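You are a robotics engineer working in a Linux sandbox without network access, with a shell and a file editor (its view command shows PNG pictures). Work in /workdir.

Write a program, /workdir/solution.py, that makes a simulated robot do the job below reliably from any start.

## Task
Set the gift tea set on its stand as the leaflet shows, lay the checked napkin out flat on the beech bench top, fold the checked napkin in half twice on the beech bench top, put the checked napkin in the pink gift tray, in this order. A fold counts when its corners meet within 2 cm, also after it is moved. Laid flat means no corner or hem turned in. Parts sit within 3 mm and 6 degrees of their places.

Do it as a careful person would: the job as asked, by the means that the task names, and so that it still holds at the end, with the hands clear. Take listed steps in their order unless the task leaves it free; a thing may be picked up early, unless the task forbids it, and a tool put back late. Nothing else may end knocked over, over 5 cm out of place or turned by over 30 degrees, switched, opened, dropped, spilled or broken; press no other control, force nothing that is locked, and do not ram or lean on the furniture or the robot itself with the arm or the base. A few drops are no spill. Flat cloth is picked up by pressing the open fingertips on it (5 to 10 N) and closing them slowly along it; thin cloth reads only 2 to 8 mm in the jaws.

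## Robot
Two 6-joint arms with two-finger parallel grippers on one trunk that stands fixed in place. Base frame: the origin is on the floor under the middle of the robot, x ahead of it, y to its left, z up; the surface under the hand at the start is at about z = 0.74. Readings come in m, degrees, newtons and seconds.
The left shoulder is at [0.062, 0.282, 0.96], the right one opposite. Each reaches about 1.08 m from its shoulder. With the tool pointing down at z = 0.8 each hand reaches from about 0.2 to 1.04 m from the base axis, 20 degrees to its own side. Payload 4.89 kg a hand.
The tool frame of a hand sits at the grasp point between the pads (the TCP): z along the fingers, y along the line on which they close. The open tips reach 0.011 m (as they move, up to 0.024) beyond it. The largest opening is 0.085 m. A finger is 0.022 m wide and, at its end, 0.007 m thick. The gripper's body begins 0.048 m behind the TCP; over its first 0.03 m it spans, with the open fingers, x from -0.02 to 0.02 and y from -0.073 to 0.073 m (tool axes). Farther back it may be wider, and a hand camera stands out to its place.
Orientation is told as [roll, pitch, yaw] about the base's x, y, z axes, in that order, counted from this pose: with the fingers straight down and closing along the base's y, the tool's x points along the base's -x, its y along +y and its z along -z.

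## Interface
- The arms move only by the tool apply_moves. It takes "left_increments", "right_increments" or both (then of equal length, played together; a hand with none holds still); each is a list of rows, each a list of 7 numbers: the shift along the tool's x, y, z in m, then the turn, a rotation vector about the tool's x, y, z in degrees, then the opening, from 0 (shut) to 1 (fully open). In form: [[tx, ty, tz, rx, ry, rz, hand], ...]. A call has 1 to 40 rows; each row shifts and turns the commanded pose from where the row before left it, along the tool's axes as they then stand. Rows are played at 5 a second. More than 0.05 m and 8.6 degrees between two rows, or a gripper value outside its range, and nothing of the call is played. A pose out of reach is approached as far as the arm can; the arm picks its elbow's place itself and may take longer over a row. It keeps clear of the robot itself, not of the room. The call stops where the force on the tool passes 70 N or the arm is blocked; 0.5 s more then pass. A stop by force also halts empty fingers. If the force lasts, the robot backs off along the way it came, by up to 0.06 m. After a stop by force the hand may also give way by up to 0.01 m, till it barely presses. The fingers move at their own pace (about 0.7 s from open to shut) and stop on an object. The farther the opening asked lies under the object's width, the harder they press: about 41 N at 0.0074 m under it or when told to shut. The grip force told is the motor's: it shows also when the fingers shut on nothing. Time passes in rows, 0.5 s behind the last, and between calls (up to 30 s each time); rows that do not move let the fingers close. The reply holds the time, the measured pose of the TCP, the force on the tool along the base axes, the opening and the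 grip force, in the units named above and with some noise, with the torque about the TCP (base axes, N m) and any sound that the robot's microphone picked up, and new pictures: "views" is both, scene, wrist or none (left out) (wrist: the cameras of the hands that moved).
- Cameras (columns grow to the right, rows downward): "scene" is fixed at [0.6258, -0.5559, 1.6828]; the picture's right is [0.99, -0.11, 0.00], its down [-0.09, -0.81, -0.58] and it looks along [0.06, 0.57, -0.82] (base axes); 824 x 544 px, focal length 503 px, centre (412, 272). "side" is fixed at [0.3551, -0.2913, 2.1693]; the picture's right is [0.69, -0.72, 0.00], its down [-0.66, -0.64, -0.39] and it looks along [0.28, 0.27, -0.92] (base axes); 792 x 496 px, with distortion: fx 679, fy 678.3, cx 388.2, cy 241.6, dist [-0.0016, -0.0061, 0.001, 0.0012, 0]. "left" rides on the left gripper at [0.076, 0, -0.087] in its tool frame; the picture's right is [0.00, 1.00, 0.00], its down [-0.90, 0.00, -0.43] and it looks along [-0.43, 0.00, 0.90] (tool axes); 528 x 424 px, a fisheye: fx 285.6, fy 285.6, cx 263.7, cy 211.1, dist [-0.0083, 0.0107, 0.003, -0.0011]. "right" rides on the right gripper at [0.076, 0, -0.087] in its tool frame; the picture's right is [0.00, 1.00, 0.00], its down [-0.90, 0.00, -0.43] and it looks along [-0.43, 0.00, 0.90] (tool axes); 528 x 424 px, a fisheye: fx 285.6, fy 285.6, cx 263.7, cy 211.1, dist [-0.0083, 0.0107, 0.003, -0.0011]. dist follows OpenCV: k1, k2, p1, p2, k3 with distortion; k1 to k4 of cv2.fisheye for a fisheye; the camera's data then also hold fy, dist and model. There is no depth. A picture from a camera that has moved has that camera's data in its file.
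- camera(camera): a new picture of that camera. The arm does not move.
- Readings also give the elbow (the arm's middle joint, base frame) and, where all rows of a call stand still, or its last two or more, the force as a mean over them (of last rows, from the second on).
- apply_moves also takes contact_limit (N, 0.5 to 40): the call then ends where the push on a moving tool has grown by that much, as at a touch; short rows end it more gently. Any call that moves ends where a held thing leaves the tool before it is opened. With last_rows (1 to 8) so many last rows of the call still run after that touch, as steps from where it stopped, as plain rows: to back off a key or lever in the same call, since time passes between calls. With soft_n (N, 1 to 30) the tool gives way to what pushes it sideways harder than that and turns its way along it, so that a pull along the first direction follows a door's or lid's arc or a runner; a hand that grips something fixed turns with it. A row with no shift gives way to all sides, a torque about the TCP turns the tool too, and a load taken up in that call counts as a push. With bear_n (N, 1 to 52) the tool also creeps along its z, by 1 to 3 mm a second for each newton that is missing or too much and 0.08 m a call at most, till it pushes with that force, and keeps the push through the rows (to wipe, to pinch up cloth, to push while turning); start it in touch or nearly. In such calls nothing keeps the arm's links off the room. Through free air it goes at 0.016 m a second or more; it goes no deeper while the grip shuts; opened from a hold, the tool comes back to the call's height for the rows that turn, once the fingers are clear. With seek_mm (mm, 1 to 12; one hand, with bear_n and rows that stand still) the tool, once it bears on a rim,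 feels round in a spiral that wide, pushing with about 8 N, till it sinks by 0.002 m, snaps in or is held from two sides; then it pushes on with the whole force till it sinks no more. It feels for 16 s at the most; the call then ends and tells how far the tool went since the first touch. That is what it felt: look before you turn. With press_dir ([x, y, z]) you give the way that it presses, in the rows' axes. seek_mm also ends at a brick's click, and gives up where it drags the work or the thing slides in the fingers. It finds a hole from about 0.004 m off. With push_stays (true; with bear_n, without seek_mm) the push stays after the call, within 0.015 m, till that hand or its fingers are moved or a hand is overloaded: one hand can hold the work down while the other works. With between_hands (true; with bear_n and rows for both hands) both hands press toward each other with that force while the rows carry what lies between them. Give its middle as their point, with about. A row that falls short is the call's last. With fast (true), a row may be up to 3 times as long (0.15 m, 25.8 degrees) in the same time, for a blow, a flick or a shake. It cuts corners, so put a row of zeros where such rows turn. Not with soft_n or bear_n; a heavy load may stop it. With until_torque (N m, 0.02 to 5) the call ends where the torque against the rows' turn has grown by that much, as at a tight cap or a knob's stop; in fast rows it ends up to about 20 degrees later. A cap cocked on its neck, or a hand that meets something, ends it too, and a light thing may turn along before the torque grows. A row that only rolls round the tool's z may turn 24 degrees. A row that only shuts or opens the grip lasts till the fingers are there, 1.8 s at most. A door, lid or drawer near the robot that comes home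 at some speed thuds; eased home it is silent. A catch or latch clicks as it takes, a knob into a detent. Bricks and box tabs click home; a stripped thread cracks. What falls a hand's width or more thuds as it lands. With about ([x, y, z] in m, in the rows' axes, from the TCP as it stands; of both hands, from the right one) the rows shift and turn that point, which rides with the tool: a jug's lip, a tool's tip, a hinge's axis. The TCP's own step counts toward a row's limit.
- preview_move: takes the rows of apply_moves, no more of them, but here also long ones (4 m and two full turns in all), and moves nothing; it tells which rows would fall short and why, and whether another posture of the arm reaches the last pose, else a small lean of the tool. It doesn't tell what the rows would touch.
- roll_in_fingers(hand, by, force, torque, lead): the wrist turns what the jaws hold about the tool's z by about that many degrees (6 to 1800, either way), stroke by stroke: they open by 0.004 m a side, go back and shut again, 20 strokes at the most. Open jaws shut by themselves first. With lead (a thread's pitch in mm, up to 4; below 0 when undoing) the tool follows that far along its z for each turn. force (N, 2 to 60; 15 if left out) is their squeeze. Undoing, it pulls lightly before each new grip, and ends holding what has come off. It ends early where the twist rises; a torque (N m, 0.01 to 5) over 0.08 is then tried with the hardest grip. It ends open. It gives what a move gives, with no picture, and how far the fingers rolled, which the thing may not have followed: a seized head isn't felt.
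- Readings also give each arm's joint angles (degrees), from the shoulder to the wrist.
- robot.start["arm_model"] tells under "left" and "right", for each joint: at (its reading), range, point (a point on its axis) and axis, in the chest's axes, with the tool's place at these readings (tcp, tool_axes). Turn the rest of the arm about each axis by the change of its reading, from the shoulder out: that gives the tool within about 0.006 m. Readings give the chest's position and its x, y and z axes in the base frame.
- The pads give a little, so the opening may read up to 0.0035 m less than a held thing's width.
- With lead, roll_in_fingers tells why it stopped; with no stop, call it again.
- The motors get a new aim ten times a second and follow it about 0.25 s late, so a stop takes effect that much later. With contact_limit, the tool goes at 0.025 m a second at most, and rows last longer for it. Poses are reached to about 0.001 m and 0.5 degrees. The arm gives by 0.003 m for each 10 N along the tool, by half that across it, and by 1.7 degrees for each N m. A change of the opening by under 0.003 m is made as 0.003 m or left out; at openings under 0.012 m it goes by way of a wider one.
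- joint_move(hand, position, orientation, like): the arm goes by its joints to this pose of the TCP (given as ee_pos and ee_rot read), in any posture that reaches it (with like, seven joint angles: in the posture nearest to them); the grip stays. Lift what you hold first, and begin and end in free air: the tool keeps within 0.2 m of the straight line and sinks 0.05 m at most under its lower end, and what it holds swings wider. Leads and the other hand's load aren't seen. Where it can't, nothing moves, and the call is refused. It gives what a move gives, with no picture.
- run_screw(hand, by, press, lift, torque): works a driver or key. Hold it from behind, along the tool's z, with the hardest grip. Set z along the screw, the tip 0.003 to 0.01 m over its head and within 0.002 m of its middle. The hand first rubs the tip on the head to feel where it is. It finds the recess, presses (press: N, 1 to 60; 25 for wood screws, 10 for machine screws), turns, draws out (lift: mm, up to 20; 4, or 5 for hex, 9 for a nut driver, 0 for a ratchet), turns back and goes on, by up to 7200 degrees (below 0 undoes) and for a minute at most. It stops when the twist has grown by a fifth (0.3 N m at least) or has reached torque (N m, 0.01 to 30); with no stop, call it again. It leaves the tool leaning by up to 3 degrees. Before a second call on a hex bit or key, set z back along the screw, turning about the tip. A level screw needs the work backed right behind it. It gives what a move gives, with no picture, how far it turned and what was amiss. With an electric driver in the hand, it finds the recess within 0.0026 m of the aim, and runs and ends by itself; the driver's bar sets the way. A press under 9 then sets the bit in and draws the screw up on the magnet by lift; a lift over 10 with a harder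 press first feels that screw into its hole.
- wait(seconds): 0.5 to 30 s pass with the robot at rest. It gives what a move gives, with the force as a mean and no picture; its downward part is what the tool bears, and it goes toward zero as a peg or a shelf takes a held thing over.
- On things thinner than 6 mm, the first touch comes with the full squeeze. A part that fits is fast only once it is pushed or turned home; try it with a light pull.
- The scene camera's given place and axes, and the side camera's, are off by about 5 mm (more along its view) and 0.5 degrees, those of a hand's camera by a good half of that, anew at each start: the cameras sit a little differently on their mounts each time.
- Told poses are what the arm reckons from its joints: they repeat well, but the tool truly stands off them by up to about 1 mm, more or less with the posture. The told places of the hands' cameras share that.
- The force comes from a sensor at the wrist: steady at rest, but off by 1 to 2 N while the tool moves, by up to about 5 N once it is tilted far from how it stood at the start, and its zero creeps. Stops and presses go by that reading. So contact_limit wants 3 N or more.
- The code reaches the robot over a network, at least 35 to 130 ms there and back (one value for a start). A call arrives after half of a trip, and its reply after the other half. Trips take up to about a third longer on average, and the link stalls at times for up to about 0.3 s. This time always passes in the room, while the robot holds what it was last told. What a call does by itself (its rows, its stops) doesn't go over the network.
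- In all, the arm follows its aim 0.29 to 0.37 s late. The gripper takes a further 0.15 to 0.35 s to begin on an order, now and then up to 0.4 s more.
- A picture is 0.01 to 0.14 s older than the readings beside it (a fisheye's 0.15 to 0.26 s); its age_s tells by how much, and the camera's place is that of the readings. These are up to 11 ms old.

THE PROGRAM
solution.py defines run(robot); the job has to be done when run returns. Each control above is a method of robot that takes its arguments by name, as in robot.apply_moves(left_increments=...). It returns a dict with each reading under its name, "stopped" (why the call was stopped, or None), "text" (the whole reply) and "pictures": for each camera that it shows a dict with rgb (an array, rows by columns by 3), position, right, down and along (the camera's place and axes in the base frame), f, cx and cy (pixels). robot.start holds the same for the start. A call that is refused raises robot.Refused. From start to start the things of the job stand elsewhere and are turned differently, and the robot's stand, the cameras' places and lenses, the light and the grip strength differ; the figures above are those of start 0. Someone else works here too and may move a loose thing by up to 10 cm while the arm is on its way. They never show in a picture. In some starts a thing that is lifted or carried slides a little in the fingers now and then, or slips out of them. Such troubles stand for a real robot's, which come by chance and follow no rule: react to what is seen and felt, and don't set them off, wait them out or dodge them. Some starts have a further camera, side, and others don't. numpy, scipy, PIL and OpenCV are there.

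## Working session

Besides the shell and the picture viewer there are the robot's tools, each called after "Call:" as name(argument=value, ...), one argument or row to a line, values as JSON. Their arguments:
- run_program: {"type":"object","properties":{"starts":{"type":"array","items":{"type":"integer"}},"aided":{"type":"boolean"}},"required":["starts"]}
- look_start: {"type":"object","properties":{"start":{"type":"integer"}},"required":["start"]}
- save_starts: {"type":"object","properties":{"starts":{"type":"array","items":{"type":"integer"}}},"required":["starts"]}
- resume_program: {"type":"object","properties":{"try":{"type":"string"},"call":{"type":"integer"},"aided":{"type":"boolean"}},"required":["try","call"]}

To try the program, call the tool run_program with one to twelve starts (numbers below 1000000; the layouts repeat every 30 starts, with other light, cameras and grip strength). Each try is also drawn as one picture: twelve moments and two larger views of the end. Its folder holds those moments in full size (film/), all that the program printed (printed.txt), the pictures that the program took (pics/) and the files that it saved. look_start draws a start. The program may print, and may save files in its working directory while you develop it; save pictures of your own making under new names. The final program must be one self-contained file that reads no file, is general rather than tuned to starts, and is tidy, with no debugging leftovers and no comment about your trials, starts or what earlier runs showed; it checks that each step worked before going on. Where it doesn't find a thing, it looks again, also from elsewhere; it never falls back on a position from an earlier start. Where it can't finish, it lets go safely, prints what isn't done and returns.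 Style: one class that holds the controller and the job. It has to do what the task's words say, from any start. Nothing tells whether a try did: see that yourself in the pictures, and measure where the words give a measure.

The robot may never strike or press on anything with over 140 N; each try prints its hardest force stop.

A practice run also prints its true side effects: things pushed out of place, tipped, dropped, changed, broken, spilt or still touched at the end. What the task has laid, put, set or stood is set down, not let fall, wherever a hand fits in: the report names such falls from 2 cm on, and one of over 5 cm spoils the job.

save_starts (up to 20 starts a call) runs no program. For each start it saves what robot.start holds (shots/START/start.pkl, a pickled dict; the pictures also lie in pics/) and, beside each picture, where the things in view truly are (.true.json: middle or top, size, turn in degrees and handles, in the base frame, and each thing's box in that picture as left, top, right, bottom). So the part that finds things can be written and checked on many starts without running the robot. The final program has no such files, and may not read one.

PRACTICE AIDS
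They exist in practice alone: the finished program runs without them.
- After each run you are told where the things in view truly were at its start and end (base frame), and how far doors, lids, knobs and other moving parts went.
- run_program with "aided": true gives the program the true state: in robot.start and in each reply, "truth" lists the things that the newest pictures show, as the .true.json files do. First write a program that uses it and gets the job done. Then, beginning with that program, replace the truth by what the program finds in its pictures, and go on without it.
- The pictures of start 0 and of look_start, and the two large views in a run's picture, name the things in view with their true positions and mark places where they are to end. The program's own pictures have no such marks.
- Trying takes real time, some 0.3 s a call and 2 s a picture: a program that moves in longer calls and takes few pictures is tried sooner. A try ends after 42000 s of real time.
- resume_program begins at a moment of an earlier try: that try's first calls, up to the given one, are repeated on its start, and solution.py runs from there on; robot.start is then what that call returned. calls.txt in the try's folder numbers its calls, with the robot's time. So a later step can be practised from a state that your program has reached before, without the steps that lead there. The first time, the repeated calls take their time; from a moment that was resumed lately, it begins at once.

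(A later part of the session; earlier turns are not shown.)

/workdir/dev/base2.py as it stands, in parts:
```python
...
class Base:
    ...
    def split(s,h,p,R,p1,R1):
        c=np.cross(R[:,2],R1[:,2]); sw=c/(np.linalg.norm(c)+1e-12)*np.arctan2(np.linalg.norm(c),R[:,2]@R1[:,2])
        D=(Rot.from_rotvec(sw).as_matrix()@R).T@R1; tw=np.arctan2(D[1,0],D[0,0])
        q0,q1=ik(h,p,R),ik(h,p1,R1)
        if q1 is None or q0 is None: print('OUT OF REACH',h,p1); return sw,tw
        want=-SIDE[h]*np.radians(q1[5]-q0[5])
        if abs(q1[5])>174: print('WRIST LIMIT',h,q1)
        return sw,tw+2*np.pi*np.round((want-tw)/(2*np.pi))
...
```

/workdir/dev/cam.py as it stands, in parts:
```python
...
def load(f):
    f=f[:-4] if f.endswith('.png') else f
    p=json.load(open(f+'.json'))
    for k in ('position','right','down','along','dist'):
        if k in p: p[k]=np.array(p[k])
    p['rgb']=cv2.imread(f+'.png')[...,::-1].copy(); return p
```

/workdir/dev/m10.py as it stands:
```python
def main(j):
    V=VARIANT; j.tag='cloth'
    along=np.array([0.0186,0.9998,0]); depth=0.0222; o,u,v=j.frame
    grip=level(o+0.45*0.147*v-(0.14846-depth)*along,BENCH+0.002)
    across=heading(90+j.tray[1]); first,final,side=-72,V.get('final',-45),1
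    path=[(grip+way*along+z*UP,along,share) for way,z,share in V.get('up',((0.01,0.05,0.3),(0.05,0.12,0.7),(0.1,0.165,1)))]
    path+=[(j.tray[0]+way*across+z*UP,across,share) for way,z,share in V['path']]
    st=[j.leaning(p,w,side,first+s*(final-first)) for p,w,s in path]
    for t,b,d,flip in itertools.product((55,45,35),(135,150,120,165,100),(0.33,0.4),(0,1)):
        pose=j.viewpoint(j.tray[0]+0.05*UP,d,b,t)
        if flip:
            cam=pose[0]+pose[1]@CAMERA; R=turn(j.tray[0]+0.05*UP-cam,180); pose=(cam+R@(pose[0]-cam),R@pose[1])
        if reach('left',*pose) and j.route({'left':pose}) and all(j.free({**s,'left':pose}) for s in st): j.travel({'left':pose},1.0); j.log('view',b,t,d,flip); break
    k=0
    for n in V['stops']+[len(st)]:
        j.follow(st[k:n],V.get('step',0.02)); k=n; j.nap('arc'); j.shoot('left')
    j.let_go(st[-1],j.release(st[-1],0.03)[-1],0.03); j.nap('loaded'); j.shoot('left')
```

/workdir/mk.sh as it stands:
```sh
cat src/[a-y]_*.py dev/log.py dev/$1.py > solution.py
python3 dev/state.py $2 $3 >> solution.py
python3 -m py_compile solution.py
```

```bash
cd /workdir && ls shots | head -40 | tr '\n' ' '; ls shots/4 shots/4/pics; python3 - <<'EOF'
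import json,glob,pickle
f=glob.glob('/workdir/shots/4/**/*scene*.true.json',recursive=True)[0]
for t in json.load(open(f)) if isinstance(json.load(open(f)),list) else json.load(open(f)).items(): print(t)
EOF
ls runs | tail -40 | tr '\n' ' '
```

```text
0 1 10 11 12 13 14 15 16 17 18 19 2 20 21 22 23 24 25 26 27 28 29 3 30 31 32 33 34 35 36 37 38 39 4 5 6 7 8 9 shots/4:
pics
start.pkl

shots/4/pics:
000_left.json
000_left.png
000_left.true.json
000_right.json
000_right.png
000_right.true.json
000_scene.json
000_scene.png
000_scene.true.json
000_side.json
000_side.png
000_side.true.json
('time_s', 0.0)
('things', [{'name': 'tea set stand', 'centre': [0.485, 0.252, 0.747], 'size': [0.2, 0.116, 0.014], 'yaw': 118.0, 'tilt': 0, 'foot_top_z': [0.74, 0.754], 'box': [229, 240, 341, 317]}, {'name': 'gift teapot', 'centre': [0.679, 0.384, 0.777], 'size': [0.069, 0.037, 0.047], 'yaw': 57.0, 'tilt': 0, 'foot_top_z': [0.753, 0.8], 'box': [371, 201, 390, 233]}, {'name': 'coiled teapot lid', 'centre': [0.776, 0.316, 0.748], 'size': [0.023, 0.023, 0.026], 'yaw': 115.0, 'tilt': 121, 'foot_top_z': [0.728, 0.769], 'box': [428, 237, 441, 248]}, {'name': 'gift teacup', 'centre': [0.593, 0.487, 0.752], 'size': [0.033, 0.03, 0.023], 'yaw': -177.0, 'tilt': 106, 'foot_top_z': [0.729, 0.774], 'box': [326, 202, 342, 216]}, {'name': 'gift teacup', 'centre': [0.706, 0.474, 0.756], 'size': [0.033, 0.03, 0.023], 'yaw': 44.0, 'tilt': 41, 'foot_top_z': [0.733, 0.779], 'box': [383, 199, 395, 210]}, {'name': 'gift teacup', 'centre': [0.62, 0.27, 0.764], 'size': [0.033, 0.03, 0.023], 'yaw': -12.0, 'tilt': 0, 'foot_top_z': [0.753, 0.776], 'box': [348, 248, 367, 265]}, {'name': 'gift teacup', 'centre': [0.766, 0.24, 0.752], 'size': [0.033, 0.03, 0.023], 'yaw': 98.0, 'tilt': 106, 'foot_top_z': [0.729, 0.774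], 'box': [430, 255, 446, 271]}, {'name': 'checked napkin', 'centre': [0.71, 0.069, 0.756], 'corners': [[0.634, 0.165, 0.741], [0.634, -0.021, 0.743], [0.804, 0.054, 0.751], [0.785, 0.163, 0.752]], 'top_z': 0.798, 'own_corners': [[0.611, 0.043, 0.744], [0.758, 0.027, 0.744], [0.8, 0.046, 0.741], [0.634, 0.165, 0.741]], 'lies_open': 0.32, 'box': [366, 285, 484, 361]}, {'name': 'beech bench top', 'top': [0.78, 0.245, 0.74], 'size': [1.25, 0.78], 'yaw': -90.0}, {'name': 'tray', 'top': [0.562, -0.121, 0.744], 'size': [0.212, 0.212], 'yaw': -101.0}, {'name': 'pink gift tray', 'centre': [0.562, -0.121, 0.751], 'size': [0.22, 0.22, 0.022], 'yaw': -101.0, 'tilt': 0, 'foot_top_z': [0.74, 0.762], 'box': [244, 358, 425, 490]}, {'name': 'board of tea things', 'centre': [0.67, 0.345, 0.746], 'size': [0.23, 0.14, 0.013], 'yaw': -90.0, 'tilt': 0, 'foot_top_z': [0.74, 0.753], 'box': [339, 208, 425, 280]}, {'name': 'tea set leaflet', 'centre': [0.989, 0.289, 0.873], 'size': [0.42, 0.193, 0.265], 'yaw': -100.0, 'tilt': 0, 'foot_top_z': [0.74, 1.005], 'box': [488, 77, 625, 310]}])
061_start21 061_start22 061_start24 061_start28 061_start5 061_start7 061_start8 062_start19 063_start19 064_start19 065_start19 066_start19 067_start0 067_start12 067_start13 067_start15 067_start2 067_start21 067_start22 067_start24 067_start28 067_start5 067_start7 067_start8 068_start1 068_start11 068_start14 068_start16 068_start19 068_start20 068_start25 068_start27 068_start3 068_start4 068_start6 068_start9 069_start9 070_start4 071_start4 072_start4 
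```

```bash
cd /workdir && python3 - <<'EOF'
import pickle,glob,numpy as np
for run in sorted(glob.glob('runs/068_start*'),key=lambda s:int(s.split('start')[1])):
    S=pickle.load(open(run+'/states.pkl','rb')); st=pickle.loads(S[max(S)])
    F,R=st['front'],st['right_edge']; foot,back,half=st['leaflet']; a=np.cross([0,0,1],back); e=foot-half*a
    print(run,'F %.3f R %.3f'%(F,R),'leaf end %.3f %.3f half %.2f'%(e[0]-F,e[1]-R,half),'lane %.2f'%(st['lane']-R))
EOF
```

```text
runs/068_start1 F 0.440 R -0.481 leaf end 0.519 0.390 half 0.22 lane 0.40
runs/068_start3 F 0.338 R -0.427 leaf end 0.529 0.397 half 0.22 lane 0.38
runs/068_start4 F 0.389 R -0.379 leaf end 0.467 0.463 half 0.23 lane 0.28
runs/068_start6 F 0.341 R -0.427 leaf end 0.467 0.425 half 0.22 lane 0.31
runs/068_start9 F 0.338 R -0.526 leaf end 0.506 0.389 half 0.22 lane 0.33
runs/068_start11 F 0.437 R -0.379 leaf end 0.549 0.396 half 0.30 lane 0.37
runs/068_start14 F 0.335 R -0.379 leaf end 0.548 0.420 half 0.31 lane 0.38
runs/068_start16 F 0.290 R -0.379 leaf end 0.529 0.290 half 0.27 lane 0.37
runs/068_start19 F 0.287 R -0.532 leaf end 0.441 0.346 half 0.22 lane 0.35
runs/068_start20 F 0.341 R -0.481 leaf end 0.421 0.373 half 0.22 lane 0.38
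runs/068_start25 F 0.386 R -0.331 leaf end 0.450 0.424 half 0.25 lane 0.31
runs/068_start27 F 0.290 R -0.478 leaf end 0.536 0.379 half 0.29 lane 0.32
```

```bash
cd /workdir && python3 - <<'EOF'
import json,glob,numpy as np
for n in range(30):
    T={}
    for f in glob.glob(f'/workdir/shots/{n}/pics/*.true.json'):
        for t in json.load(open(f))['things']: T[t['name']]=t
    b=T['beech bench top']; F=b['top'][0]-b['size'][1]/2; R=b['top'][1]-b['size'][0]/2
    l=T.get('tea set leaflet')
    if not l: print(n,'none'); continue
    y=np.radians(l['yaw']+90); back=np.array([np.cos(y),np.sin(y)]); left=np.array([-back[1],back[0]])
    e=np.array(l['centre'][:2])-l['size'][1]/2*back-0.21*left; e2=e+l['size'][1]*back
    print('%2d F %.2f R %.2f foot right end %.3f %.3f  back end %.3f %.3f yaw %.0f'%(n,F,R,e[0]-F,e[1]-R,e2[0]-F,e2[1]-R,l['yaw']+90), sorted(set(T)-{'tea set stand','gift teapot','coiled teapot lid','gift teacup','checked napkin','beech bench top','tray','pink gift tray','board of tea things','tea set leaflet'}))
EOF
```

```text
0 none
1 none
 2 F 0.29 R -0.48 foot right end 0.518 0.349  back end 0.709 0.383 yaw 10 []
 3 F 0.34 R -0.43 foot right end 0.526 0.405  back end 0.719 0.418 yaw 4 []
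 4 F 0.39 R -0.38 foot right end 0.467 0.479  back end 0.658 0.445 yaw -10 []
5 none
6 none
7 none
8 none
 9 F 0.34 R -0.53 foot right end 0.503 0.395  back end 0.696 0.382 yaw -4 []
10 F 0.34 R -0.48 foot right end 0.579 0.440  back end 0.766 0.490 yaw 15 []
11 none
12 none
13 none
14 none
15 F 0.34 R -0.48 foot right end 0.550 0.419  back end 0.730 0.489 yaw 21 []
16 F 0.29 R -0.38 foot right end 0.504 0.395  back end 0.694 0.432 yaw 11 []
17 none
18 F 0.39 R -0.48 foot right end 0.442 0.491  back end 0.634 0.471 yaw -6 []
19 F 0.29 R -0.53 foot right end 0.438 0.350  back end 0.625 0.303 yaw -14 []
20 F 0.34 R -0.48 foot right end 0.420 0.376  back end 0.607 0.326 yaw -15 []
21 F 0.44 R -0.43 foot right end 0.405 0.413  back end 0.589 0.353 yaw -18 []
22 F 0.29 R -0.53 foot right end 0.491 0.417  back end 0.684 0.421 yaw 1 []
23 F 0.39 R -0.53 foot right end 0.506 0.399  back end 0.699 0.395 yaw -1 []
24 none
25 none
26 none
27 F 0.29 R -0.48 foot right end 0.535 0.388  back end 0.722 0.438 yaw 15 []
28 F 0.34 R -0.53 foot right end 0.518 0.281  back end 0.709 0.304 yaw 7 []
29 F 0.34 R -0.43 foot right end 0.466 0.378  back end 0.653 0.331 yaw -14 []
```

```bash
cd /workdir && grep -l preview dev/*.py; grep -h -i -m6 "row" runs/069_start9/log.txt runs/070_start4/log.txt | cut -c1-700 | head -20; cat dev/m9.py | head -40; cat dev/v.sh dev/state.py
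```

```text
dev/e11.py
def main(j):
    V=VARIANT; j.tag='cloth'
    points=np.array(V['points'])
    for corners in sorted((np.roll(points, -edge, 0) for edge in range(4)), key=lambda c: (c[3] - c[0])[0])[::3]:
        plan = j.plan_fold(corners)
        if plan: break
    grips, stations = plan
    def tips(label):
        j.nap(label); j.log('tips',[(h,(1000*(j.pose(h)[0]+TIP*j.pose(h)[1][:,2])-[0,0,740]).round(),j.width(h)) for h in SIDE])
        for h in SIDE: j.shoot(h)
    j.pinch(grips, exact=True); tips('pinched')
    j.follow(stations[:5], 0.02); tips('mid')
    j.follow(stations[5:7], 0.02); tips('late')
    j.follow(stations[7:], 0.02); tips('landed')
    station=stations[-1]; opened,out,raised=j.release(station)
    j.move({hand: [j.to(level(station[hand][0], opened[hand][0][2]), opening=0.1), j.to(*opened[hand], 0.35, 2), j.to(rows=3)] for hand in station}); tips('opened')
    j.move({hand: [j.to(*out[hand],rows=4)] for hand in station}); tips('out')
    j.move({hand: [j.to(*raised[hand],rows=2),j.to(*stations[4][hand])] for hand in station}); tips('released')
# usage: sh dev/v.sh xN RUN CALL 'variant'
sh mk.sh $1 $2 $3; echo "VARIANT=$4" >> solution.py; python3 -m py_compile solution.py
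import sys,os,pickle,base64
if len(sys.argv)<3: print('STATE=None'); sys.exit()
run,n=sys.argv[1],int(sys.argv[2])
f=f'/workdir/runs/{run}/states.pkl'
if os.path.exists(f): st=pickle.loads(pickle.load(open(f,'rb'))[n])
else:
    exec(open('/workdir/dev/off.py').read())
    j,P=shots(run); j.balance_colours(P[:4]); [j.calibrate([p for p in P[:4] if p['hand']==h]) for h in SIDE]; j.read_bench(P[:4])
    j.slide_tray=lambda m,y: setattr(j,'tray',(m,y)); j.make_room(); j.tag='cloth'; j.napkin=np.array([j.front+0.2,j.lane,BENCH])
    st={a:v for a,v in j.__dict__.items() if a not in('robot','reading','slide_tray')}
print('STATE=%r'%base64.b64encode(pickle.dumps((n,st))).decode())
```

```bash
cd /workdir && for n in 6 14 16; do echo == $n; grep -n "TROUBLE\|plan \|gap " runs/068_start$n/log.txt | cut -c1-200 | head -14; done; cat dev/ll.py dev/rm.py
```

```text
== 6
19:93.7 #47 gap 0.27 [ 0.15  0.15  0.05  0.4  -0.1  -0.15 -0.4 ] (45, 35, 45, 45) {'left': -1.0, 'right': 1.0}
31:147.8 #66 TROUBLE a pinch came up empty
43:216.8 #100 gap 0.27 [ 0.   -0.1   0.1  -0.1  -0.05  0.4   0.55] (45, 35, 45, 45) {'left': -1.0, 'right': -1.0}
55:285.3 #128 gap 0.2401381413258943 [-0.4   0.35  0.1   1.55] (45, 35, 45, 45) {'left': 1.0, 'right': -1.0}
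64:329.5 #147 gap 0.23559240756996916 [-0.95  0.    2.  ] (45, 35, 45, 45) {'left': 1.0, 'right': -1.0}
73:383.8 #170 gap 0.254 [-0.4   0.05  0.1   0.4   2.5 ] (45, 35, 45, 45) {'left': 1.0, 'right': -1.0}
82:421.4 #183 TROUBLE the left hand fell short of its place
94:502.6 #217 gap 0.27 [ 0.1   0.1  -0.2   0.1   0.25  0.15  0.15] (45, 35, 45, 45) {'left': -1.0, 'right': -1.0}
106:579.7 #251 gap 0.27 [-0.25  0.4   0.5   0.35  0.4   0.95  1.4 ] (45, 35, 45, 45) {'left': -1.0, 'right': -1.0}
111:602.8 #259 TROUBLE the napkin is not where it was seen
123:660.0 #285 gap 0.2538675113540305 [-0.3   0.3   0.55  1.05  2.7 ] (45, 35, 45, 45) {'left': 1.0, 'right': 1.0}
132:716.1 #312 gap 0.27 [-0.1   0.1   0.1   0.55  0.6   1.15  2.25] (45, 35, 45, 45) {'left': 1.0, 'right': -1.0}
141:765.1 #335 gap 0.254 [0.1  0.45 1.   1.3  3.1 ] (45, 35, 45, 45) {'left': 1.0, 'right': -1.0}
150:801.5 #348 TROUBLE a move was stopped: stopped in row 12 (left hand): the held thing left the tool; the commanded pose is now the measured one
== 14
14:47.0 #24 TROUBLE a pinch came up empty
26:126.3 #65 gap 0.2661379599330401 [-1.05 -0.85 -0.3  -0.65 -0.9  -1.05 -0.55 -0.8  -1.   -0.85 -0.75  0.7 ] (90, 30, 45, 45) {'left': 1.0, 'right': -1.0}
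39:189.5 #92 plan 80 [('right', 0, 52), ('left', 0, 20)]
45:210.0 #99 TROUBLE step 1 the right hand fell short of its place
54:258.2 #123 gap 0.262 [-1.1  -0.5  -0.9  -0.3   0.45  2.45] (90, 30, 45, 45) {'left': 1.0, 'right': -1.0}
63:303.7 #148 gap 0.262 [-1.5  -1.05 -0.25 -0.15  0.2   1.4 ] (90, 30, 45, 45) {'left': 1.0, 'right': -1.0}
75:383.4 #183 gap 0.27 [-0.75 -0.7  -0.35 -0.3  -0.15 -0.3  -0.05] (90, 30, 45, 45) {'left': 1.0, 'right': -1.0}
87:462.3 #218 gap 0.27 [-0.3  -0.55 -0.25 -0.2  -0.05  0.65  2.  ] (90, 30, 45, 45) {'left': 1.0, 'right': -1.0}
95:508.9 #233 TROUBLE no second corner is in reach
107:584.9 #266 gap 0.27 [-1.25 -0.5  -0.1  -0.75 -0.65 -0.55 -0.25] (90, 30, 45, 45) {'left': -1.0, 'right': 1.0}
115:625.6 #280 TROUBLE no second corner is in reach
127:700.7 #313 gap 0.27 [-0.8  -0.65 -0.75 -0.25 -0.15 -0.15  0.15] (90, 30, 45, 45) {'left': -1.0, 'right': -1.0}
136:753.3 #338 gap 0.262 [-0.95 -0.45 -0.45 -0.85  0.05  3.  ] (90, 30, 45, 45) {'left': 1.0, 'right': -1.0}
158:854.1 #384 plan 45 [('right', 0, 52), ('left', 0, 47)]
== 16
19:68.7 #32 TROUBLE a pinch came up empty
28:122.3 #57 gap 0.25814675791787944 [0.6  0.7  0.75 1.25 1.45 2.5 ] (45, 35, 45, 45) {'left': -1.0, 'right': 1.0}
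42:191.1 #87 plan 110 [('right', 0, 52), ('left', 0, 36)]
48:213.8 #94 TROUBLE step 1 the right hand fell short of its place
57:263.8 #118 gap 0.262 [0.1  0.75 0.4  0.7  0.55 1.9 ] (45, 35, 45, 45) {'left': -1.0, 'right': 1.0}
69:334.3 #149 gap 0.254 [-0.15  0.15 -0.25  0.7   1.95] (45, 35, 45, 45) {'left': -1.0, 'right': 1.0}
81:412.2 #184 gap 0.27 [0.2  0.05 0.2  0.4  0.8  1.25 3.65] (45, 35, 45, 45) {'left': 1.0, 'right': 1.0}
95:478.0 #214 plan 121 [('right', 0, 25), ('left', 0, 43)]
108:545.8 #241 TROUBLE step 2 the napkin's edges do not meet
115:592.1 #260 TROUBLE step 2 the napkin's edges do not meet
125:641.2 #285 gap 0.262 [-0.35  0.15  0.25  0.3   0.8   1.9 ] (45, 35, 45, 45) {'left': -1.0, 'right': 1.0}
134:693.7 #310 gap 0.262 [0.5  0.5  0.65 0.45 1.3  3.8 ] (45, 35, 45, 45) {'left': 1.0, 'right': -1.0}
157:794.5 #357 plan 86 [('right', 0, 43), ('left', 0, 52)]
163:819.1 #364 TROUBLE step 1 the right hand fell short of its place
# lay-out history, one line a start
import sys,glob,re
for run in sys.argv[1:]:
  for d in sorted(glob.glob(f'/workdir/runs/{run}_start*')):
    out=[]
    for l in open(d+'/log.txt'):
        w=l.split()
        if len(w)<3: continue
        if w[2]=='area': out.append('|%d'%(100*float(w[3])))
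        elif w[2] in('pair','draw','second','toss','peel'): out.append(w[2][0])
        elif w[2]=='gap': out.append('g%d'%(1000*float(w[3])))
        elif w[2]=='TROUBLE': out.append('!'+w[4][:5])
        elif w[2]=='flat': out.append('FLAT@%d'%float(w[0])); break
    print(d.split('/')[-1],' '.join(out))
# one line a start: greatest corner distance at each stage, and troubles after the first flat
import sys,glob,re,ast,itertools,numpy as np
for run in sys.argv[1:]:
  for d in sorted(glob.glob(f'/workdir/runs/{run}_start*')):
    o=[]; on=False
    for l in open(d+'/log.txt'):
        m=re.search(r'NAP (\w+) (\[\[.*\]\]) (\[.*\])',l)
        if m:
            on=True; D=ast.literal_eval(m[3])
            if m[1]=='flat': o.append('| F')
            elif m[1] in('released','before'): o.append(m[1][0]+str(D[1]))
            elif m[1] not in('pinch','pinched','drawn'): o.append(m[1][:3]+str(D[-1]))
        elif on and 'TROUBLE step' in l: o.append('!'+'_'.join(l.split('TROUBLE step ')[1].split()[:5]))
        elif 'Traceback' in l: o.append('TB '+l.strip()[-50:])
    print(d.split('/')[-1],' '.join(o)[:420])
```

```bash
cd /workdir && grep -n preview dev/e11.py dev/m10.py | cut -c1-300; grep -rh "in reach\|fall short\|fell short" runs/0[67]*/printed.txt runs/0[67]*/log.txt 2>/dev/null | cut -c1-500 | sort | uniq -c | sort -rn | head; grep -h "preview" runs/0*/calls.txt | head -5 | cut -c1-300; grep -l preview runs/0*/calls.txt
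```

```text
dev/e11.py:9:        return robot.preview_move(left_increments=rows)
      1 Trouble('the right hand fell short of its place')
      1 962.3 #423 TROUBLE no second corner is in reach None ht_elbow: [0.3012, -0.3478, 1.303]left joints allow a turn about the tool's z of: [70.0, -280.0]chest position: [-0.0001, 0.0, 0.9601]chest axes: [[1.0, 0.0, 0.0], [0.0, 1.0, 0.0], [0.0, 0.0, 1.0]]
      1 926.4 #410 TROUBLE no second corner is in reach None t_elbow: [0.2781, -0.3503, 1.3181]left joints allow a turn about the tool's z of: [70.0, -280.0]chest position: [-0.0001, 0.0, 0.9601]chest axes: [[1.0, 0.0, 0.0], [0.0, 1.0, 0.0], [0.0, 0.0, 1.0]]
      1 850.9 #372 TROUBLE no second corner is in reach None  [0.2709, -0.367, 1.325]left joints allow a turn about the tool's z of: [200.0, -150.0]chest position: [-0.0001, -0.0001, 0.96]chest axes: [[1.0, -0.0001, 0.0], [0.0001, 1.0, 0.0], [0.0, 0.0, 1.0]]
      1 819.1 #364 TROUBLE step 1 the right hand fell short of its place
      1 729.5 #335 TROUBLE no second corner is in reach
      1 650.9 #266 TROUBLE no second corner is in reach
      1 625.6 #280 TROUBLE no second corner is in reach
      1 60.0 #27 TROUBLE no second corner is in reach
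      1 526.3 #225 TROUBLE no second corner is in reach
1 0.1 s preview_move
2 0.1 s preview_move
3 0.2 s preview_move
4 0.2 s preview_move
5 0.3 s preview_move
runs/020_start14/calls.txt
```

```bash
cd /workdir && cat dev/e11.py | head -30; head -c 2500 runs/020_start14/printed.txt
```

```text
def run(robot):
    b=Base(robot); h='left'; rng=np.random.default_rng(0); out=[]
    p0,R0_=b.pose(h)
    def prev(p,R):
        sw,tw=b.split(h,p0,R0_,p,R); n=4; rows=[]; Rk=R0_
        for i in range(1,n+1):
            Rn=Rot.from_rotvec(sw*i/n).as_matrix()@R0_@Rot.from_rotvec([0,0,tw*i/n]).as_matrix()
            rows.append([float(x) for x in [*(Rk.T@((p-p0)/n)),*Rot.from_matrix(Rk.T@Rn).as_rotvec(degrees=True),1]]); Rk=Rn
        return robot.preview_move(left_increments=rows)
    R=tool([1,-1],35,(1,1))
    for p in ([0.41,0.2,0.774],[0.377,0.23,0.774]):
        r=prev(np.array(p),R); print(ik(h,np.array(p),R).round(0),{k:v for k,v in r.items() if k!='truth'})
    t=time.time()
    for i in range(700):
        a=rng.uniform(0,2*np.pi); R=turn([np.cos(a),np.sin(a),0],rng.uniform(0,60))@rpy(0,0,rng.uniform(-180,180))
        p=np.array([rng.uniform(0.22,0.6),rng.uniform(-0.3,0.55),rng.uniform(0.76,1.1)])
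        try: q=ik(h,p,R)
        except Exception: continue
        if q is None or not np.isfinite(q).all() or abs(q[5])>170: continue
        try: r=prev(p,R); out.append((p,R,q,r['text']))
        except robot.Refused as e: out.append((p,R,q,'REF'+str(e)))
    print(time.time()-t); pickle.dump(out,open('prev.pkl','wb'))
[  -3.   34.  158.  217.   65. -132.] {'stopped': None, 'text': 'every row is in reach', 'every row is in reach': '', 'pictures': {}}
[ -12.   38.  166.  225.   61. -141.] {'stopped': None, 'text': "left hand would fall short: row 4 (row 4: the arm would meet the robot's body; short by 0.065 m and 23.0 degrees; another posture of the arm reaches the last pose)", 'left hand would fall short': "row 4 (row 4: the arm would meet the robot's body; short by 0.065 m and 23.0 degrees; another posture of the arm reaches the last pose)", 'pictures': {}}
solution.py:13: RuntimeWarning: invalid value encountered in arcsin
  pan=np.arctan2(w[1],w[0])+side*np.arcsin(0.134/r)
59.36721634864807
```

```bash
cd /workdir && cat dev/t_close.py; python3 dev/t_close.py 068 067 | cut -c1-220 | head -70; python3 dev/rm.py 068
```

```text
import sys,re,glob,ast,numpy as np
np.set_printoptions(linewidth=200,suppress=True)
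for run in sys.argv[1:]:
  for f in sorted(glob.glob(f'runs/{run}_start*/log.txt')):
    L=open(f).read().split('\n')
    for i,l in enumerate(L):
        if re.match(r'\S+ #\d+ close \[',l):
            nums=np.array([float(x) for x in re.findall(r'-?\d+\.\d*(?:e-?\d+)?',l.split('close',1)[1])])
            P=nums[:12].reshape(4,3)*1000; lack=nums[12:16]*1000
            n=L[i+1]
            if 'NAP close' not in n: continue
            C=np.array(ast.literal_eval(n[n.index('[['):n.index(']]')+2]),float)
            out=[]
            for k in range(4):
                c=C[np.linalg.norm(C[:,:2]-P[k,:2],axis=1).argmin()]
                u=(P[k-1]-P[k])[:2];v=(P[(k+1)%4]-P[k])[:2];u/=np.linalg.norm(u);v/=np.linalg.norm(v)
                d=c[:2]-P[k,:2]
                out.append('%s %4.1f:%3d,%3d,z%-2d'%('F' if P[k,0]>P[:,0].mean() else 'N',lack[k],d@u,d@v,c[2]))
            print(f[5:-8].ljust(12),l.split()[1].ljust(5),' | '.join(out),n.split()[-1])
068_start1   #243  F  5.2:  2,  1,z1  | N  9.8:  5,  4,z9  | N  6.9:  8,  3,z1  | F  5.8:  5,  6,z7  0.98
068_start11  #264  N  7.0:  5,  2,z1  | N 10.2: 14,  9,z15 | F 11.7:  8,  7,z4  | F 12.6: 12,-10,z1  0.95
068_start11  #283  N  6.3:  6,  2,z1  | N 10.4: 15,  9,z15 | F 11.3:  7,  7,z4  | F 13.0: 12, -8,z1  0.95
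068_start11  #338  N  8.9: -1,  7,z1  | N 13.7: 11,  9,z3  | F 12.1:  3, 11,z1  | F 12.6:  5,  9,z4  0.97
068_start11  #360  N  7.3: -3,  7,z1  | N 17.3: 11, 13,z4  | F 10.9:  2,  9,z1  | F  9.8:  3,  7,z6  0.96
068_start11  #379  N  7.6: -4,  7,z1  | N 17.9: 11, 14,z1  | F 10.5:  2,  9,z1  | F  9.6:  3,  6,z6  0.96
068_start11  #398  N  7.4: -3,  7,z1  | N 12.8:  8, 12,z5  | F 10.0:  2,  9,z1  | F  9.5:  2,  6,z6  0.97
068_start14  #90   N  0.3:  0, -2,z1  | N  1.6: -2,  2,z1  | F  9.1:  4,  6,z1  | F  7.6:  5,  3,z9  0.99
068_start14  #363  F 11.3:  8,  5,z1  | N  5.9:  2,  5,z1  | N  1.5:  0,  0,z1  | F 15.2:  9, 11,z11 0.98
068_start14  #382  F 11.8:  5,  4,z1  | N  7.1:  2,  2,z1  | N  1.7:  2,  0,z1  | F 13.3:  9, 10,z4  0.99
068_start16  #85   F 10.6: 12,  3,z9  | N  1.8:  1, -1,z2  | N  3.2:  0,  1,z1  | F 11.8:  6,  6,z1  0.98
068_start16  #212  N  4.4:  0, -2,z1  | N  5.4:  4, -1,z1  | F  5.0:  4,  6,z7  | F  9.5:  7,  7,z6  1.0
068_start16  #338  F  9.2:  6,  7,z5  | N  8.5:  3,  1,z1  | N  6.6:  4,  1,z1  | F 14.4: 13, 10,z6  0.98
068_start16  #355  F  9.4:  6,  7,z5  | N  8.3:  3,  1,z1  | N  7.1:  4,  1,z1  | F  8.6:  8,  8,z7  0.98
068_start16  #461  F  9.3:  5,  5,z1  | N  5.8:  0,  3,z3  | N  6.8:  5,  3,z7  | F  8.7:  7,  5,z3  0.99
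068_start19  #73   N  1.0:  0, -5,z3  | N  2.5:  3,  0,z5  | F 10.0:  9,  5,z3  | F 19.4: 26, 19,z1  0.97
068_start19  #92   N  1.6: -1, -5,z4  | N  2.7:  4,  0,z5  | F 10.4:  8,  6,z3  | F 20.8: 26, 21,z1  0.97
068_start19  #111  N  1.4:  0, -4,z3  | N  2.3:  4,  0,z5  | F 10.5:  8,  6,z3  | F 21.7: 28, 22,z1  0.97
068_start19  #130  N  1.0:  0, -4,z3  | N  2.5:  5,  0,z5  | F  9.7:  8,  5,z3  | F 21.8: 28, 21,z1  0.97
068_start19  #180  F  9.8:  6,  2,z1  | N 10.4:  6,  9,z12 | N  8.1:  6,  4,z1  | F  4.3:  4,  2,z7  1.0
068_start20  #77   F 22.6: 29, 26,z3  | N  1.1: -2, -1,z2  | N  3.6:  0,  1,z11 | F 10.2:  5,  8,z1  0.97
068_start20  #92   N  0.4: -1, -1,z2  | N  3.2:  0,  0,z11 | F 10.2:  5,  8,z1  | F 22.1: 26, 24,z1  0.97
068_start20  #144  N  7.6:  0,  7,z9  | N  7.4:  4,  2,z8  | F  8.4:  7,  4,z1  | F 11.0: 10,  7,z1  0.99
068_start25  #126  F 11.0:  9,  4,z3  | N  7.6:  5,  0,z1  | N  7.4:  3,  3,z1  | F 15.7:  7, 12,z1  0.98
068_start25  #145  F 10.7:  8,  4,z3  | N  7.6:  6,  0,z1  | N  8.3:  5,  3,z1  | F 12.8:  6,  8,z1  0.99
068_start27  #112  F  9.8:  6,  4,z1  | N  1.4: -2,  0,z1  | N  8.5:  1,  7,z3  | F 14.0:  4, 12,z1  0.98
068_start27  #127  F  8.3:  5,  5,z1  | N  0.9: -3,  1,z1  | N  8.0:  1,  7,z3  | F 14.1:  6, 11,z1  0.97
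068_start3   #110  N  6.2:  5,  3,z4  | N  9.3:  4,  8,z8  | F  5.8: -1,  6,z1  | F  6.0:  4,  1,z10 0.99
068_start4   #98   F 10.2:  5,  9,z1  | N  8.6:  4,  6,z8  | N  8.1:  3,  6,z9  | F 16.0: 10, 11,z17 0.98
068_start4   #113  F  9.9:  5,  8,z1  | N  8.5:  4,  7,z8  | N  8.1:  3,  6,z9  | F  9.6:  4,  6,z1  0.98
068_start6   #706  F 12.0:  8,  8,z1  | N 12.8:  4, 23,z9  | N  3.6:  3,  3,z9  | F 15.0:  9, 10,z1  0.97
068_start6   #727  F 11.1:  7,  7,z1  | N 12.7:  5, 19,z1  | N  3.3:  3,  2,z9  | F 12.1:  8,  8,z1  0.97
068_start9   #71   F 15.6: 18, 10,z1  | N  0.7:  1, -1,z1  | N  1.2:  0,  0,z2  | F 15.0:  4,  9,z1  0.97
068_start9   #92   F 16.1: 20,  9,z1  | N  0.2:  1, -1,z1  | N  2.0:  0,  0,z2  | F 15.3:  5, 10,z1  0.97
068_start9   #107  F 15.1: 16, 12,z1  | N  0.5:  0, -3,z1  | N  0.5:  0, -1,z3  | F 13.9:  6, 10,z1  0.99
068_start1 clo402 | F r6 b7 arc11 rel12 smo12 sli13 arc15 loa15 str14 ben13 end14
068_start11 clo394 clo394 | F !1_a_pinch_came_up clo398 clo398 clo398 clo398 | F r19 b14 arc17 rel18 smo16 sli16 arc14 loa15 str13 ben12 end12
068_start14 clo414 | F !1_the_right_hand_fell clo411 clo411 | F r19 b17 arc28 rel20 smo18 sli18 arc21 loa22 str20 ben19 end18
068_start16 clo412 | F !1_the_right_hand_fell clo411 | F r58 !2_the_napkin's_edges_do !2_the_napkin's_edges_do clo404 clo404 | F !1_the_right_hand_fell clo405 | F r18 b12 arc15 rel13 smo10 sli10 arc11 loa11 str10 ben9 end9
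068_start19 clo409 clo410 clo409 clo410 clo402 | F r16 b4 arc20 rel16 smo16 sli16 arc13 loa12 str11 ben11 end11
068_start20 clo412 clo412 clo400 | F r26 b3 arc15 rel8 smo9 sli8 arc13 loa13 str13 ben11 end10
068_start25 clo406 clo406 | F r29 b12 arc13 rel15 smo13 sli15 arc21 loa22 str20 ben20 end20
068_start27 clo408 clo406 | F r28 b14 arc21 rel19 smo7 sli6 arc14 loa15 str12 !3_a_move_was_stopped: !3_the_napkin's_edges_do !1_the_napkin_could_not !1_the_napkin_could_not !1_the_napkin_could_not !1_the_napkin_could_not !1_the_napkin_could_not !1_the_napkin_could_not !1_the_napkin_could_not !1_the_napkin_could_not !1_the_napkin_could_not TB n_path>.Trouble: the napkin could not be laid flat
068_start3 clo405 | F r19 b13 arc11 rel9 smo9 sli9 arc6 loa6 str5 ben10 end9
068_start4 clo401 clo401 | F r14 b6 arc10 rel8 smo8 sli8 arc19 loa19 str19 ben18 end18
068_start6 clo403 clo404 | F r24 b20 arc23 rel21 smo22 sli23 arc26 loa26 str27 ben23 end23
068_start9 clo408 clo408 clo410 | F r27 b24 arc34 rel19 smo18 sli18 arc21 loa21 str21 ben19 end18
```

```bash
cd /workdir && for n in 1 3 4 6 9 11 14 16 19 20 25 27; do echo "== $n"; grep " folded \|REL before\|REL smoothed\|REL bent" runs/068_start$n/log.txt | tail -11 | sed -e 's/.*folded (\(\[[^]]*\]\).*/\1/' -e 's/.*REL \([a-z]*\) .* max \([0-9]*\).*/\1=\2/' -e 's/0\.//g' -e 's/ //g' | tr '\n' ' '; echo; done; for d in runs/061_start*; do tail -1 $d/calls.txt; done | tr '\n' ';'; for d in runs/068_start*; do tail -1 $d/calls.txt; done | tr '\n' ';'
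```

```text
== 1
706.3#275folded(([2961,1463,2943,1486]),([0038,0017,014,0085]),([0057,0057,0057,0057])) 739#285folded(([2632,1471,263,1473]),([0005,0017,0116,0041]),([0025,0025,0025,0025])) before=7 755.3#295folded(([1504,1457,1458,1516]),([0028,0037,0076,0017]),([0008,0008,0008,0008])) smoothed=12 774.1#304folded(([1502,1445,1474,1524]),([0035,0026,0042,0017]),([001,001,001,001])) 791#310folded(([1114,1437,1083,1517]),([0015,0038,0026,0013]),([0008,0008,0008,0008])) 845.4#331folded(([1502,1454,1489,1507]),([0014,0004,0047,0027]),([001,001,001,001])) 869.6#344folded(([147,149,1465,1534]),([0012,0004,0034,0014]),([0006,0006,0006,0006])) 872.8#346folded(([15,1461,149,1498]),([0015,0002,0037,002]),([001,001,001,001])) bent=13 
== 3
311.4#139folded(([2992,1472,2909,1488]),([0066,0021,0091,0083]),([0021,0021,0021,0021])) 338.2#150folded(([2672,1467,2638,1496]),([0026,0013,0084,0002]),([0014,0014,0014,0014])) before=13 362.3#160folded(([1514,1451,1484,1536]),([0023,0062,0085,0031]),([0016,0016,0016,0016])) smoothed=9 384#169folded(([1522,1464,1486,1526]),([0019,0066,0076,0029]),([0011,0011,0011,0011])) 395.9#175folded(([1101,1448,1097,1528]),([0016,0052,0066,0023]),([0011,0011,0011,0011])) 452.4#196folded(([1484,1465,1507,1461]),([0006,001,0077,0025]),([0012,0012,0012,0012])) 475.6#209folded(([1455,1486,1472,1514]),([0013,0002,0076,0004]),([001,001,001,001])) 478.6#211folded(([1487,1461,1508,1466]),([0013,0013,0077,0025]),([0012,0012,0012,0012])) bent=10 
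== 4
319.4#143folded(([297,1486,2947,1468]),([0021,002,0102,0085]),([003,003,003,003])) 339.1#153folded(([2649,1486,2645,1462]),([0006,0021,0098,002]),([001,001,001,001])) before=6 362.5#163folded(([15,1483,1461,1482]),([0012,004,0085,0018]),([0008,0008,0008,0008])) smoothed=8 381#172folded(([1505,1468,1464,1494]),([0025,0034,0075,0017]),([001,001,001,001])) 395.4#178folded(([11,1486,11,1471]),([0001,0051,0075,0014]),([0008,0008,0008,0008])) 448.4#199folded(([1535,1506,1483,1485]),([0123,0041,011,0034]),([0017,0017,0017,0017])) 471.2#212folded(([1425,1541,1492,1524]),([0095,0036,01,0044]),([0019,0019,0019,0019])) 474.1#214folded(([1531,1507,1489,1486]),([0112,0047,0093,0042]),([0019,0019,0019,0019])) bent=18 
== 6
1736.5#757folded(([2963,1469,2927,1459]),([0042,0013,0099,0064]),([0025,0025,0025,0025])) 1757.5#767folded(([2622,1474,2626,1454]),([0018,0009,0104,0002]),([0027,0027,0027,0027])) before=20 1781.3#777folded(([1504,1524,1492,1472]),([0023,0043,0114,0035]),([0014,0014,0014,0014])) smoothed=22 1799.1#786folded(([1506,1529,1495,1474]),([0028,0033,0106,0034]),([0011,0011,0011,0011])) 1814.4#792folded(([1084,1518,1146,1503]),([0006,0033,0096,0021]),([0017,0017,0017,0017])) 1866.6#813folded(([1492,1531,1518,1456]),([001,0038,0138,0029]),([0011,0011,0011,0011])) 1889.6#826folded(([1458,1596,1501,1486]),([0004,0044,0139,0028]),([0016,0016,0016,0016])) 1892.8#828folded(([1488,1556,1528,1469]),([0006,0046,0133,0023]),([0018,0018,0018,0018])) bent=23 
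== 9
285.2#135folded(([3018,15,292,1593]),([0034,003,0113,0091]),([0017,0017,0017,0017])) 308.3#145folded(([2661,1511,2627,1577]),([0006,0029,0111,0015]),([0017,0017,0017,0017])) before=24 332.1#155folded(([1379,1456,1507,1669]),([0078,0008,0139,0067]),([0029,0029,0029,0029])) smoothed=18 349.7#164folded(([1487,1556,1465,1591]),([0036,0117,0067,0043]),([0016,0016,0016,0016])) 365.2#170folded(([11,1563,1046,1567]),([0003,0113,0054,0015]),([0012,0012,0012,0012])) 418.8#191folded(([1476,153,1494,1605]),([0089,0016,0073,0043]),([0018,0018,0018,0018])) 441.6#204folded(([1436,1582,1475,1633]),([0085,0006,0069,0026]),([0015,0015,0015,0015])) 444.6#206folded(([1472,1538,1502,1592]),([0086,0023,0071,0035]),([0015,0015,0015,0015])) bent=19 
== 11
998.0#427folded(([2993,1437,2897,1527]),([0035,0026,0104,0149]),([0063,0063,0063,0063])) 1024.4#438folded(([2645,1421,2623,1481]),([0017,0018,0108,0033]),([0014,0014,0014,0014])) before=14 1048.2#448folded(([1479,142,1486,1532]),([0048,0002,0097,0034]),([0013,0013,0013,0013])) smoothed=16 1066.2#457folded(([1486,1454,149,1525]),([0038,0002,0083,0031]),([001,001,001,001])) 1082.2#463folded(([1106,1443,1112,151]),([0007,0007,0074,0006]),([0009,0009,0009,0009])) 1135.9#484folded(([1461,1471,1492,1509]),([0035,002,0088,0035]),([001,001,001,001])) 1159.6#497folded(([1467,1506,1464,1554]),([0043,0006,0075,001]),([0013,0013,0013,0013])) 1162.9#499folded(([1468,1459,1491,152]),([0035,0007,0069,0036]),([0012,0012,0012,0012])) bent=12 
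== 14
926.9#413folded(([2975,1471,2985,1526]),([0016,0003,0108,0174]),([0028,0028,0028,0028])) 952.5#424folded(([2682,1484,263,1516]),([0009,002,0097,001]),([002,002,002,002])) before=17 975.6#434folded(([1497,1492,1455,1476]),([0006,0017,0076,0036]),([0014,0014,0014,0014])) smoothed=18 993.2#443folded(([1454,1518,1512,1463]),([0006,,0104,0031]),([0027,0027,0027,0027])) 1008.6#449folded(([1094,1508,1087,1483]),([0002,0003,0109,0012]),([0057,0057,0057,0057])) 1063.9#470folded(([1499,1448,1511,1489]),([003,0013,0081,0052]),([0024,0024,0024,0024])) 1086.5#483folded(([1471,1506,1503,1518]),([0014,0014,0071,0046]),([0013,0013,0013,0013])) 1089.4#485folded(([1491,1459,1528,1483]),([0022,0014,0073,0053]),([0012,0012,0012,0012])) bent=19 
== 16
1097.0#490folded(([299,1478,2925,1483]),([0036,0023,009,0098]),([0022,0022,0022,0022])) 1123.0#501folded(([2663,1472,2593,148]),([0008,0026,0082,0002]),([0017,0017,0017,0017])) before=12 1146.8#511folded(([1481,1483,1476,1496]),([0016,0027,0088,0036]),([001,001,001,001])) smoothed=10 1164.5#520folded(([1482,1501,1475,1479]),([0018,0028,0063,0028]),([0012,0012,0012,0012])) 1179.8#526folded(([1098,1485,1115,15]),([0004,0034,0045,0023]),([0009,0009,0009,0009])) 1232.8#547folded(([148,1515,1511,1455]),([0002,0021,0065,004]),([0016,0016,0016,0016])) 1255.6#560folded(([1457,1535,1487,1499]),([0004,0019,0059,0036]),([0013,0013,0013,0013])) 1258.6#562folded(([1481,1505,1512,1465]),([0007,0012,0066,0038]),([0017,0017,0017,0017])) bent=9 
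== 19
448.1#208folded(([2968,1447,2951,1501]),([002,0026,0101,0116]),([0022,0022,0022,0022])) 479#218folded(([2661,1456,2624,148]),([0003,0036,0102,0004]),([0028,0028,0028,0028])) before=4 495.1#228folded(([1478,1425,1467,1511]),([0023,0011,0098,0043]),([0012,0012,0012,0012])) smoothed=16 512.9#237folded(([1491,1434,1461,1514]),([0028,0015,0063,0034]),([0011,0011,0011,0011])) 528.4#243folded(([1066,142,1104,1502]),([0011,0011,0066,0026]),([0017,0017,0017,0017])) 580#264folded(([1491,1492,1493,1476]),([0008,0011,0091,0034]),([0025,0025,0025,0025])) 603.0#277folded(([1463,1518,146,1502]),([0009,0026,0078,0026]),([0016,0016,0016,0016])) 606.0#279folded(([1486,149,1495,1474]),([0009,0008,0093,0026]),([0019,0019,0019,0019])) bent=11 
== 20
383.8#176folded(([2978,146,2935,1485]),([0032,0018,0117,0094]),([0019,0019,0019,0019])) 406.9#186folded(([2671,1454,2633,1473]),([0005,0031,0089,0016]),([0024,0024,0024,0024])) before=3 431.1#196folded(([1491,1466,1477,1548]),([0029,002,0099,0036]),([0014,0014,0014,0014])) smoothed=9 449.5#205folded(([1488,1468,1477,1545]),([0031,0015,0095,003]),([0016,0016,0016,0016])) 465.4#211folded(([108,1446,1103,1538]),([0014,002,0072,0036]),([0019,0019,0019,0019])) 518.5#232folded(([1492,1506,1505,1511]),([0015,0004,0121,0028]),([0015,0015,0015,0015])) 542.2#245folded(([1465,1519,1476,1552]),([0011,0011,0107,0022]),([0012,0012,0012,0012])) 545.3#247folded(([15,1504,149,1512]),([0017,0008,011,0019]),([0016,0016,0016,0016])) bent=11 
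== 25
392.9#174folded(([2949,15,2916,1467]),([0023,0111,0107,0105]),([0087,0087,0087,0087])) 418.1#185folded(([2635,145,2612,1493]),([0021,0073,0105,0027]),([0056,0056,0056,0056])) before=12 442.4#195folded(([1482,1481,1464,15]),([0035,0027,01,0023]),([0014,0014,0014,0014])) smoothed=13 466#204folded(([148,1476,147,1511]),([0033,0028,0086,0029]),([0009,0009,0009,0009])) 476.2#210folded(([108,1459,1122,151]),([0015,0026,0087,0019]),([0017,0017,0017,0017])) 529.2#231folded(([1555,1535,1472,1493]),([0117,002,0103,0018]),([0026,0026,0026,0026])) 552.6#244folded(([1475,1582,1487,1518]),([0077,0047,0104,0034]),([0013,0013,0013,0013])) 555.7#246folded(([1542,1527,1481,1491]),([0111,0019,0093,002]),([0019,0019,0019,0019])) bent=20 
== 27
329.5#155folded(([2994,1444,2901,1502]),([0058,003,0055,0108]),([0023,0023,0023,0023])) 352.6#165folded(([2664,1449,26,1496]),([0027,0023,004,0003]),([0018,0018,0018,0018])) before=14 376.8#175folded(([1468,1452,1473,1515]),([0025,0011,0065,004]),([0013,0013,0013,0013])) smoothed=7 394.7#184folded(([1516,1472,1483,1528]),([003,0064,0061,0028]),([0038,0038,0038,0038])) 411#190folded(([1091,1475,1121,1522]),([0026,0049,0064,0005]),([0025,0025,0025,0025])) 462.7#211folded(([1487,148,1523,1455]),([0012,0036,0066,003]),([0015,0015,0015,0015])) 486.0#224folded(([1465,151,1479,1493]),([0008,002,0066,0011]),([0009,0009,0009,0009])) 489.0#226folded(([1488,148,1515,1459]),([0013,0018,0075,0026]),([0015,0015,0015,0015])) 501.9#232folded(([0375,0434,0273,0495]),([003,0073,0121,0137]),([0487,0487,0487,0487])) 
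916 2112.3 s apply_moves;390 860.4 s apply_moves;423 955.5 s apply_moves;479 1104.8 s apply_moves;893 1613.7 s camera;485 1089.7 s apply_moves;363 811.3 s apply_moves;393 867.9 s apply_moves;546 1271.7 s apply_moves;416 928.0 s apply_moves;1103 2557.2 s apply_moves;768 1809.2 s apply_moves;367 913.0 s apply_moves;520 1201.8 s apply_moves;506 1125.7 s apply_moves;583 1297.7 s apply_moves;300 642.1 s apply_moves;268 583.7 s apply_moves;267 596.7 s apply_moves;2235 4776.3 s camera;232 517.8 s apply_moves;235 513.2 s apply_moves;849 1931.3 s apply_moves;227 482.1 s apply_moves;
```

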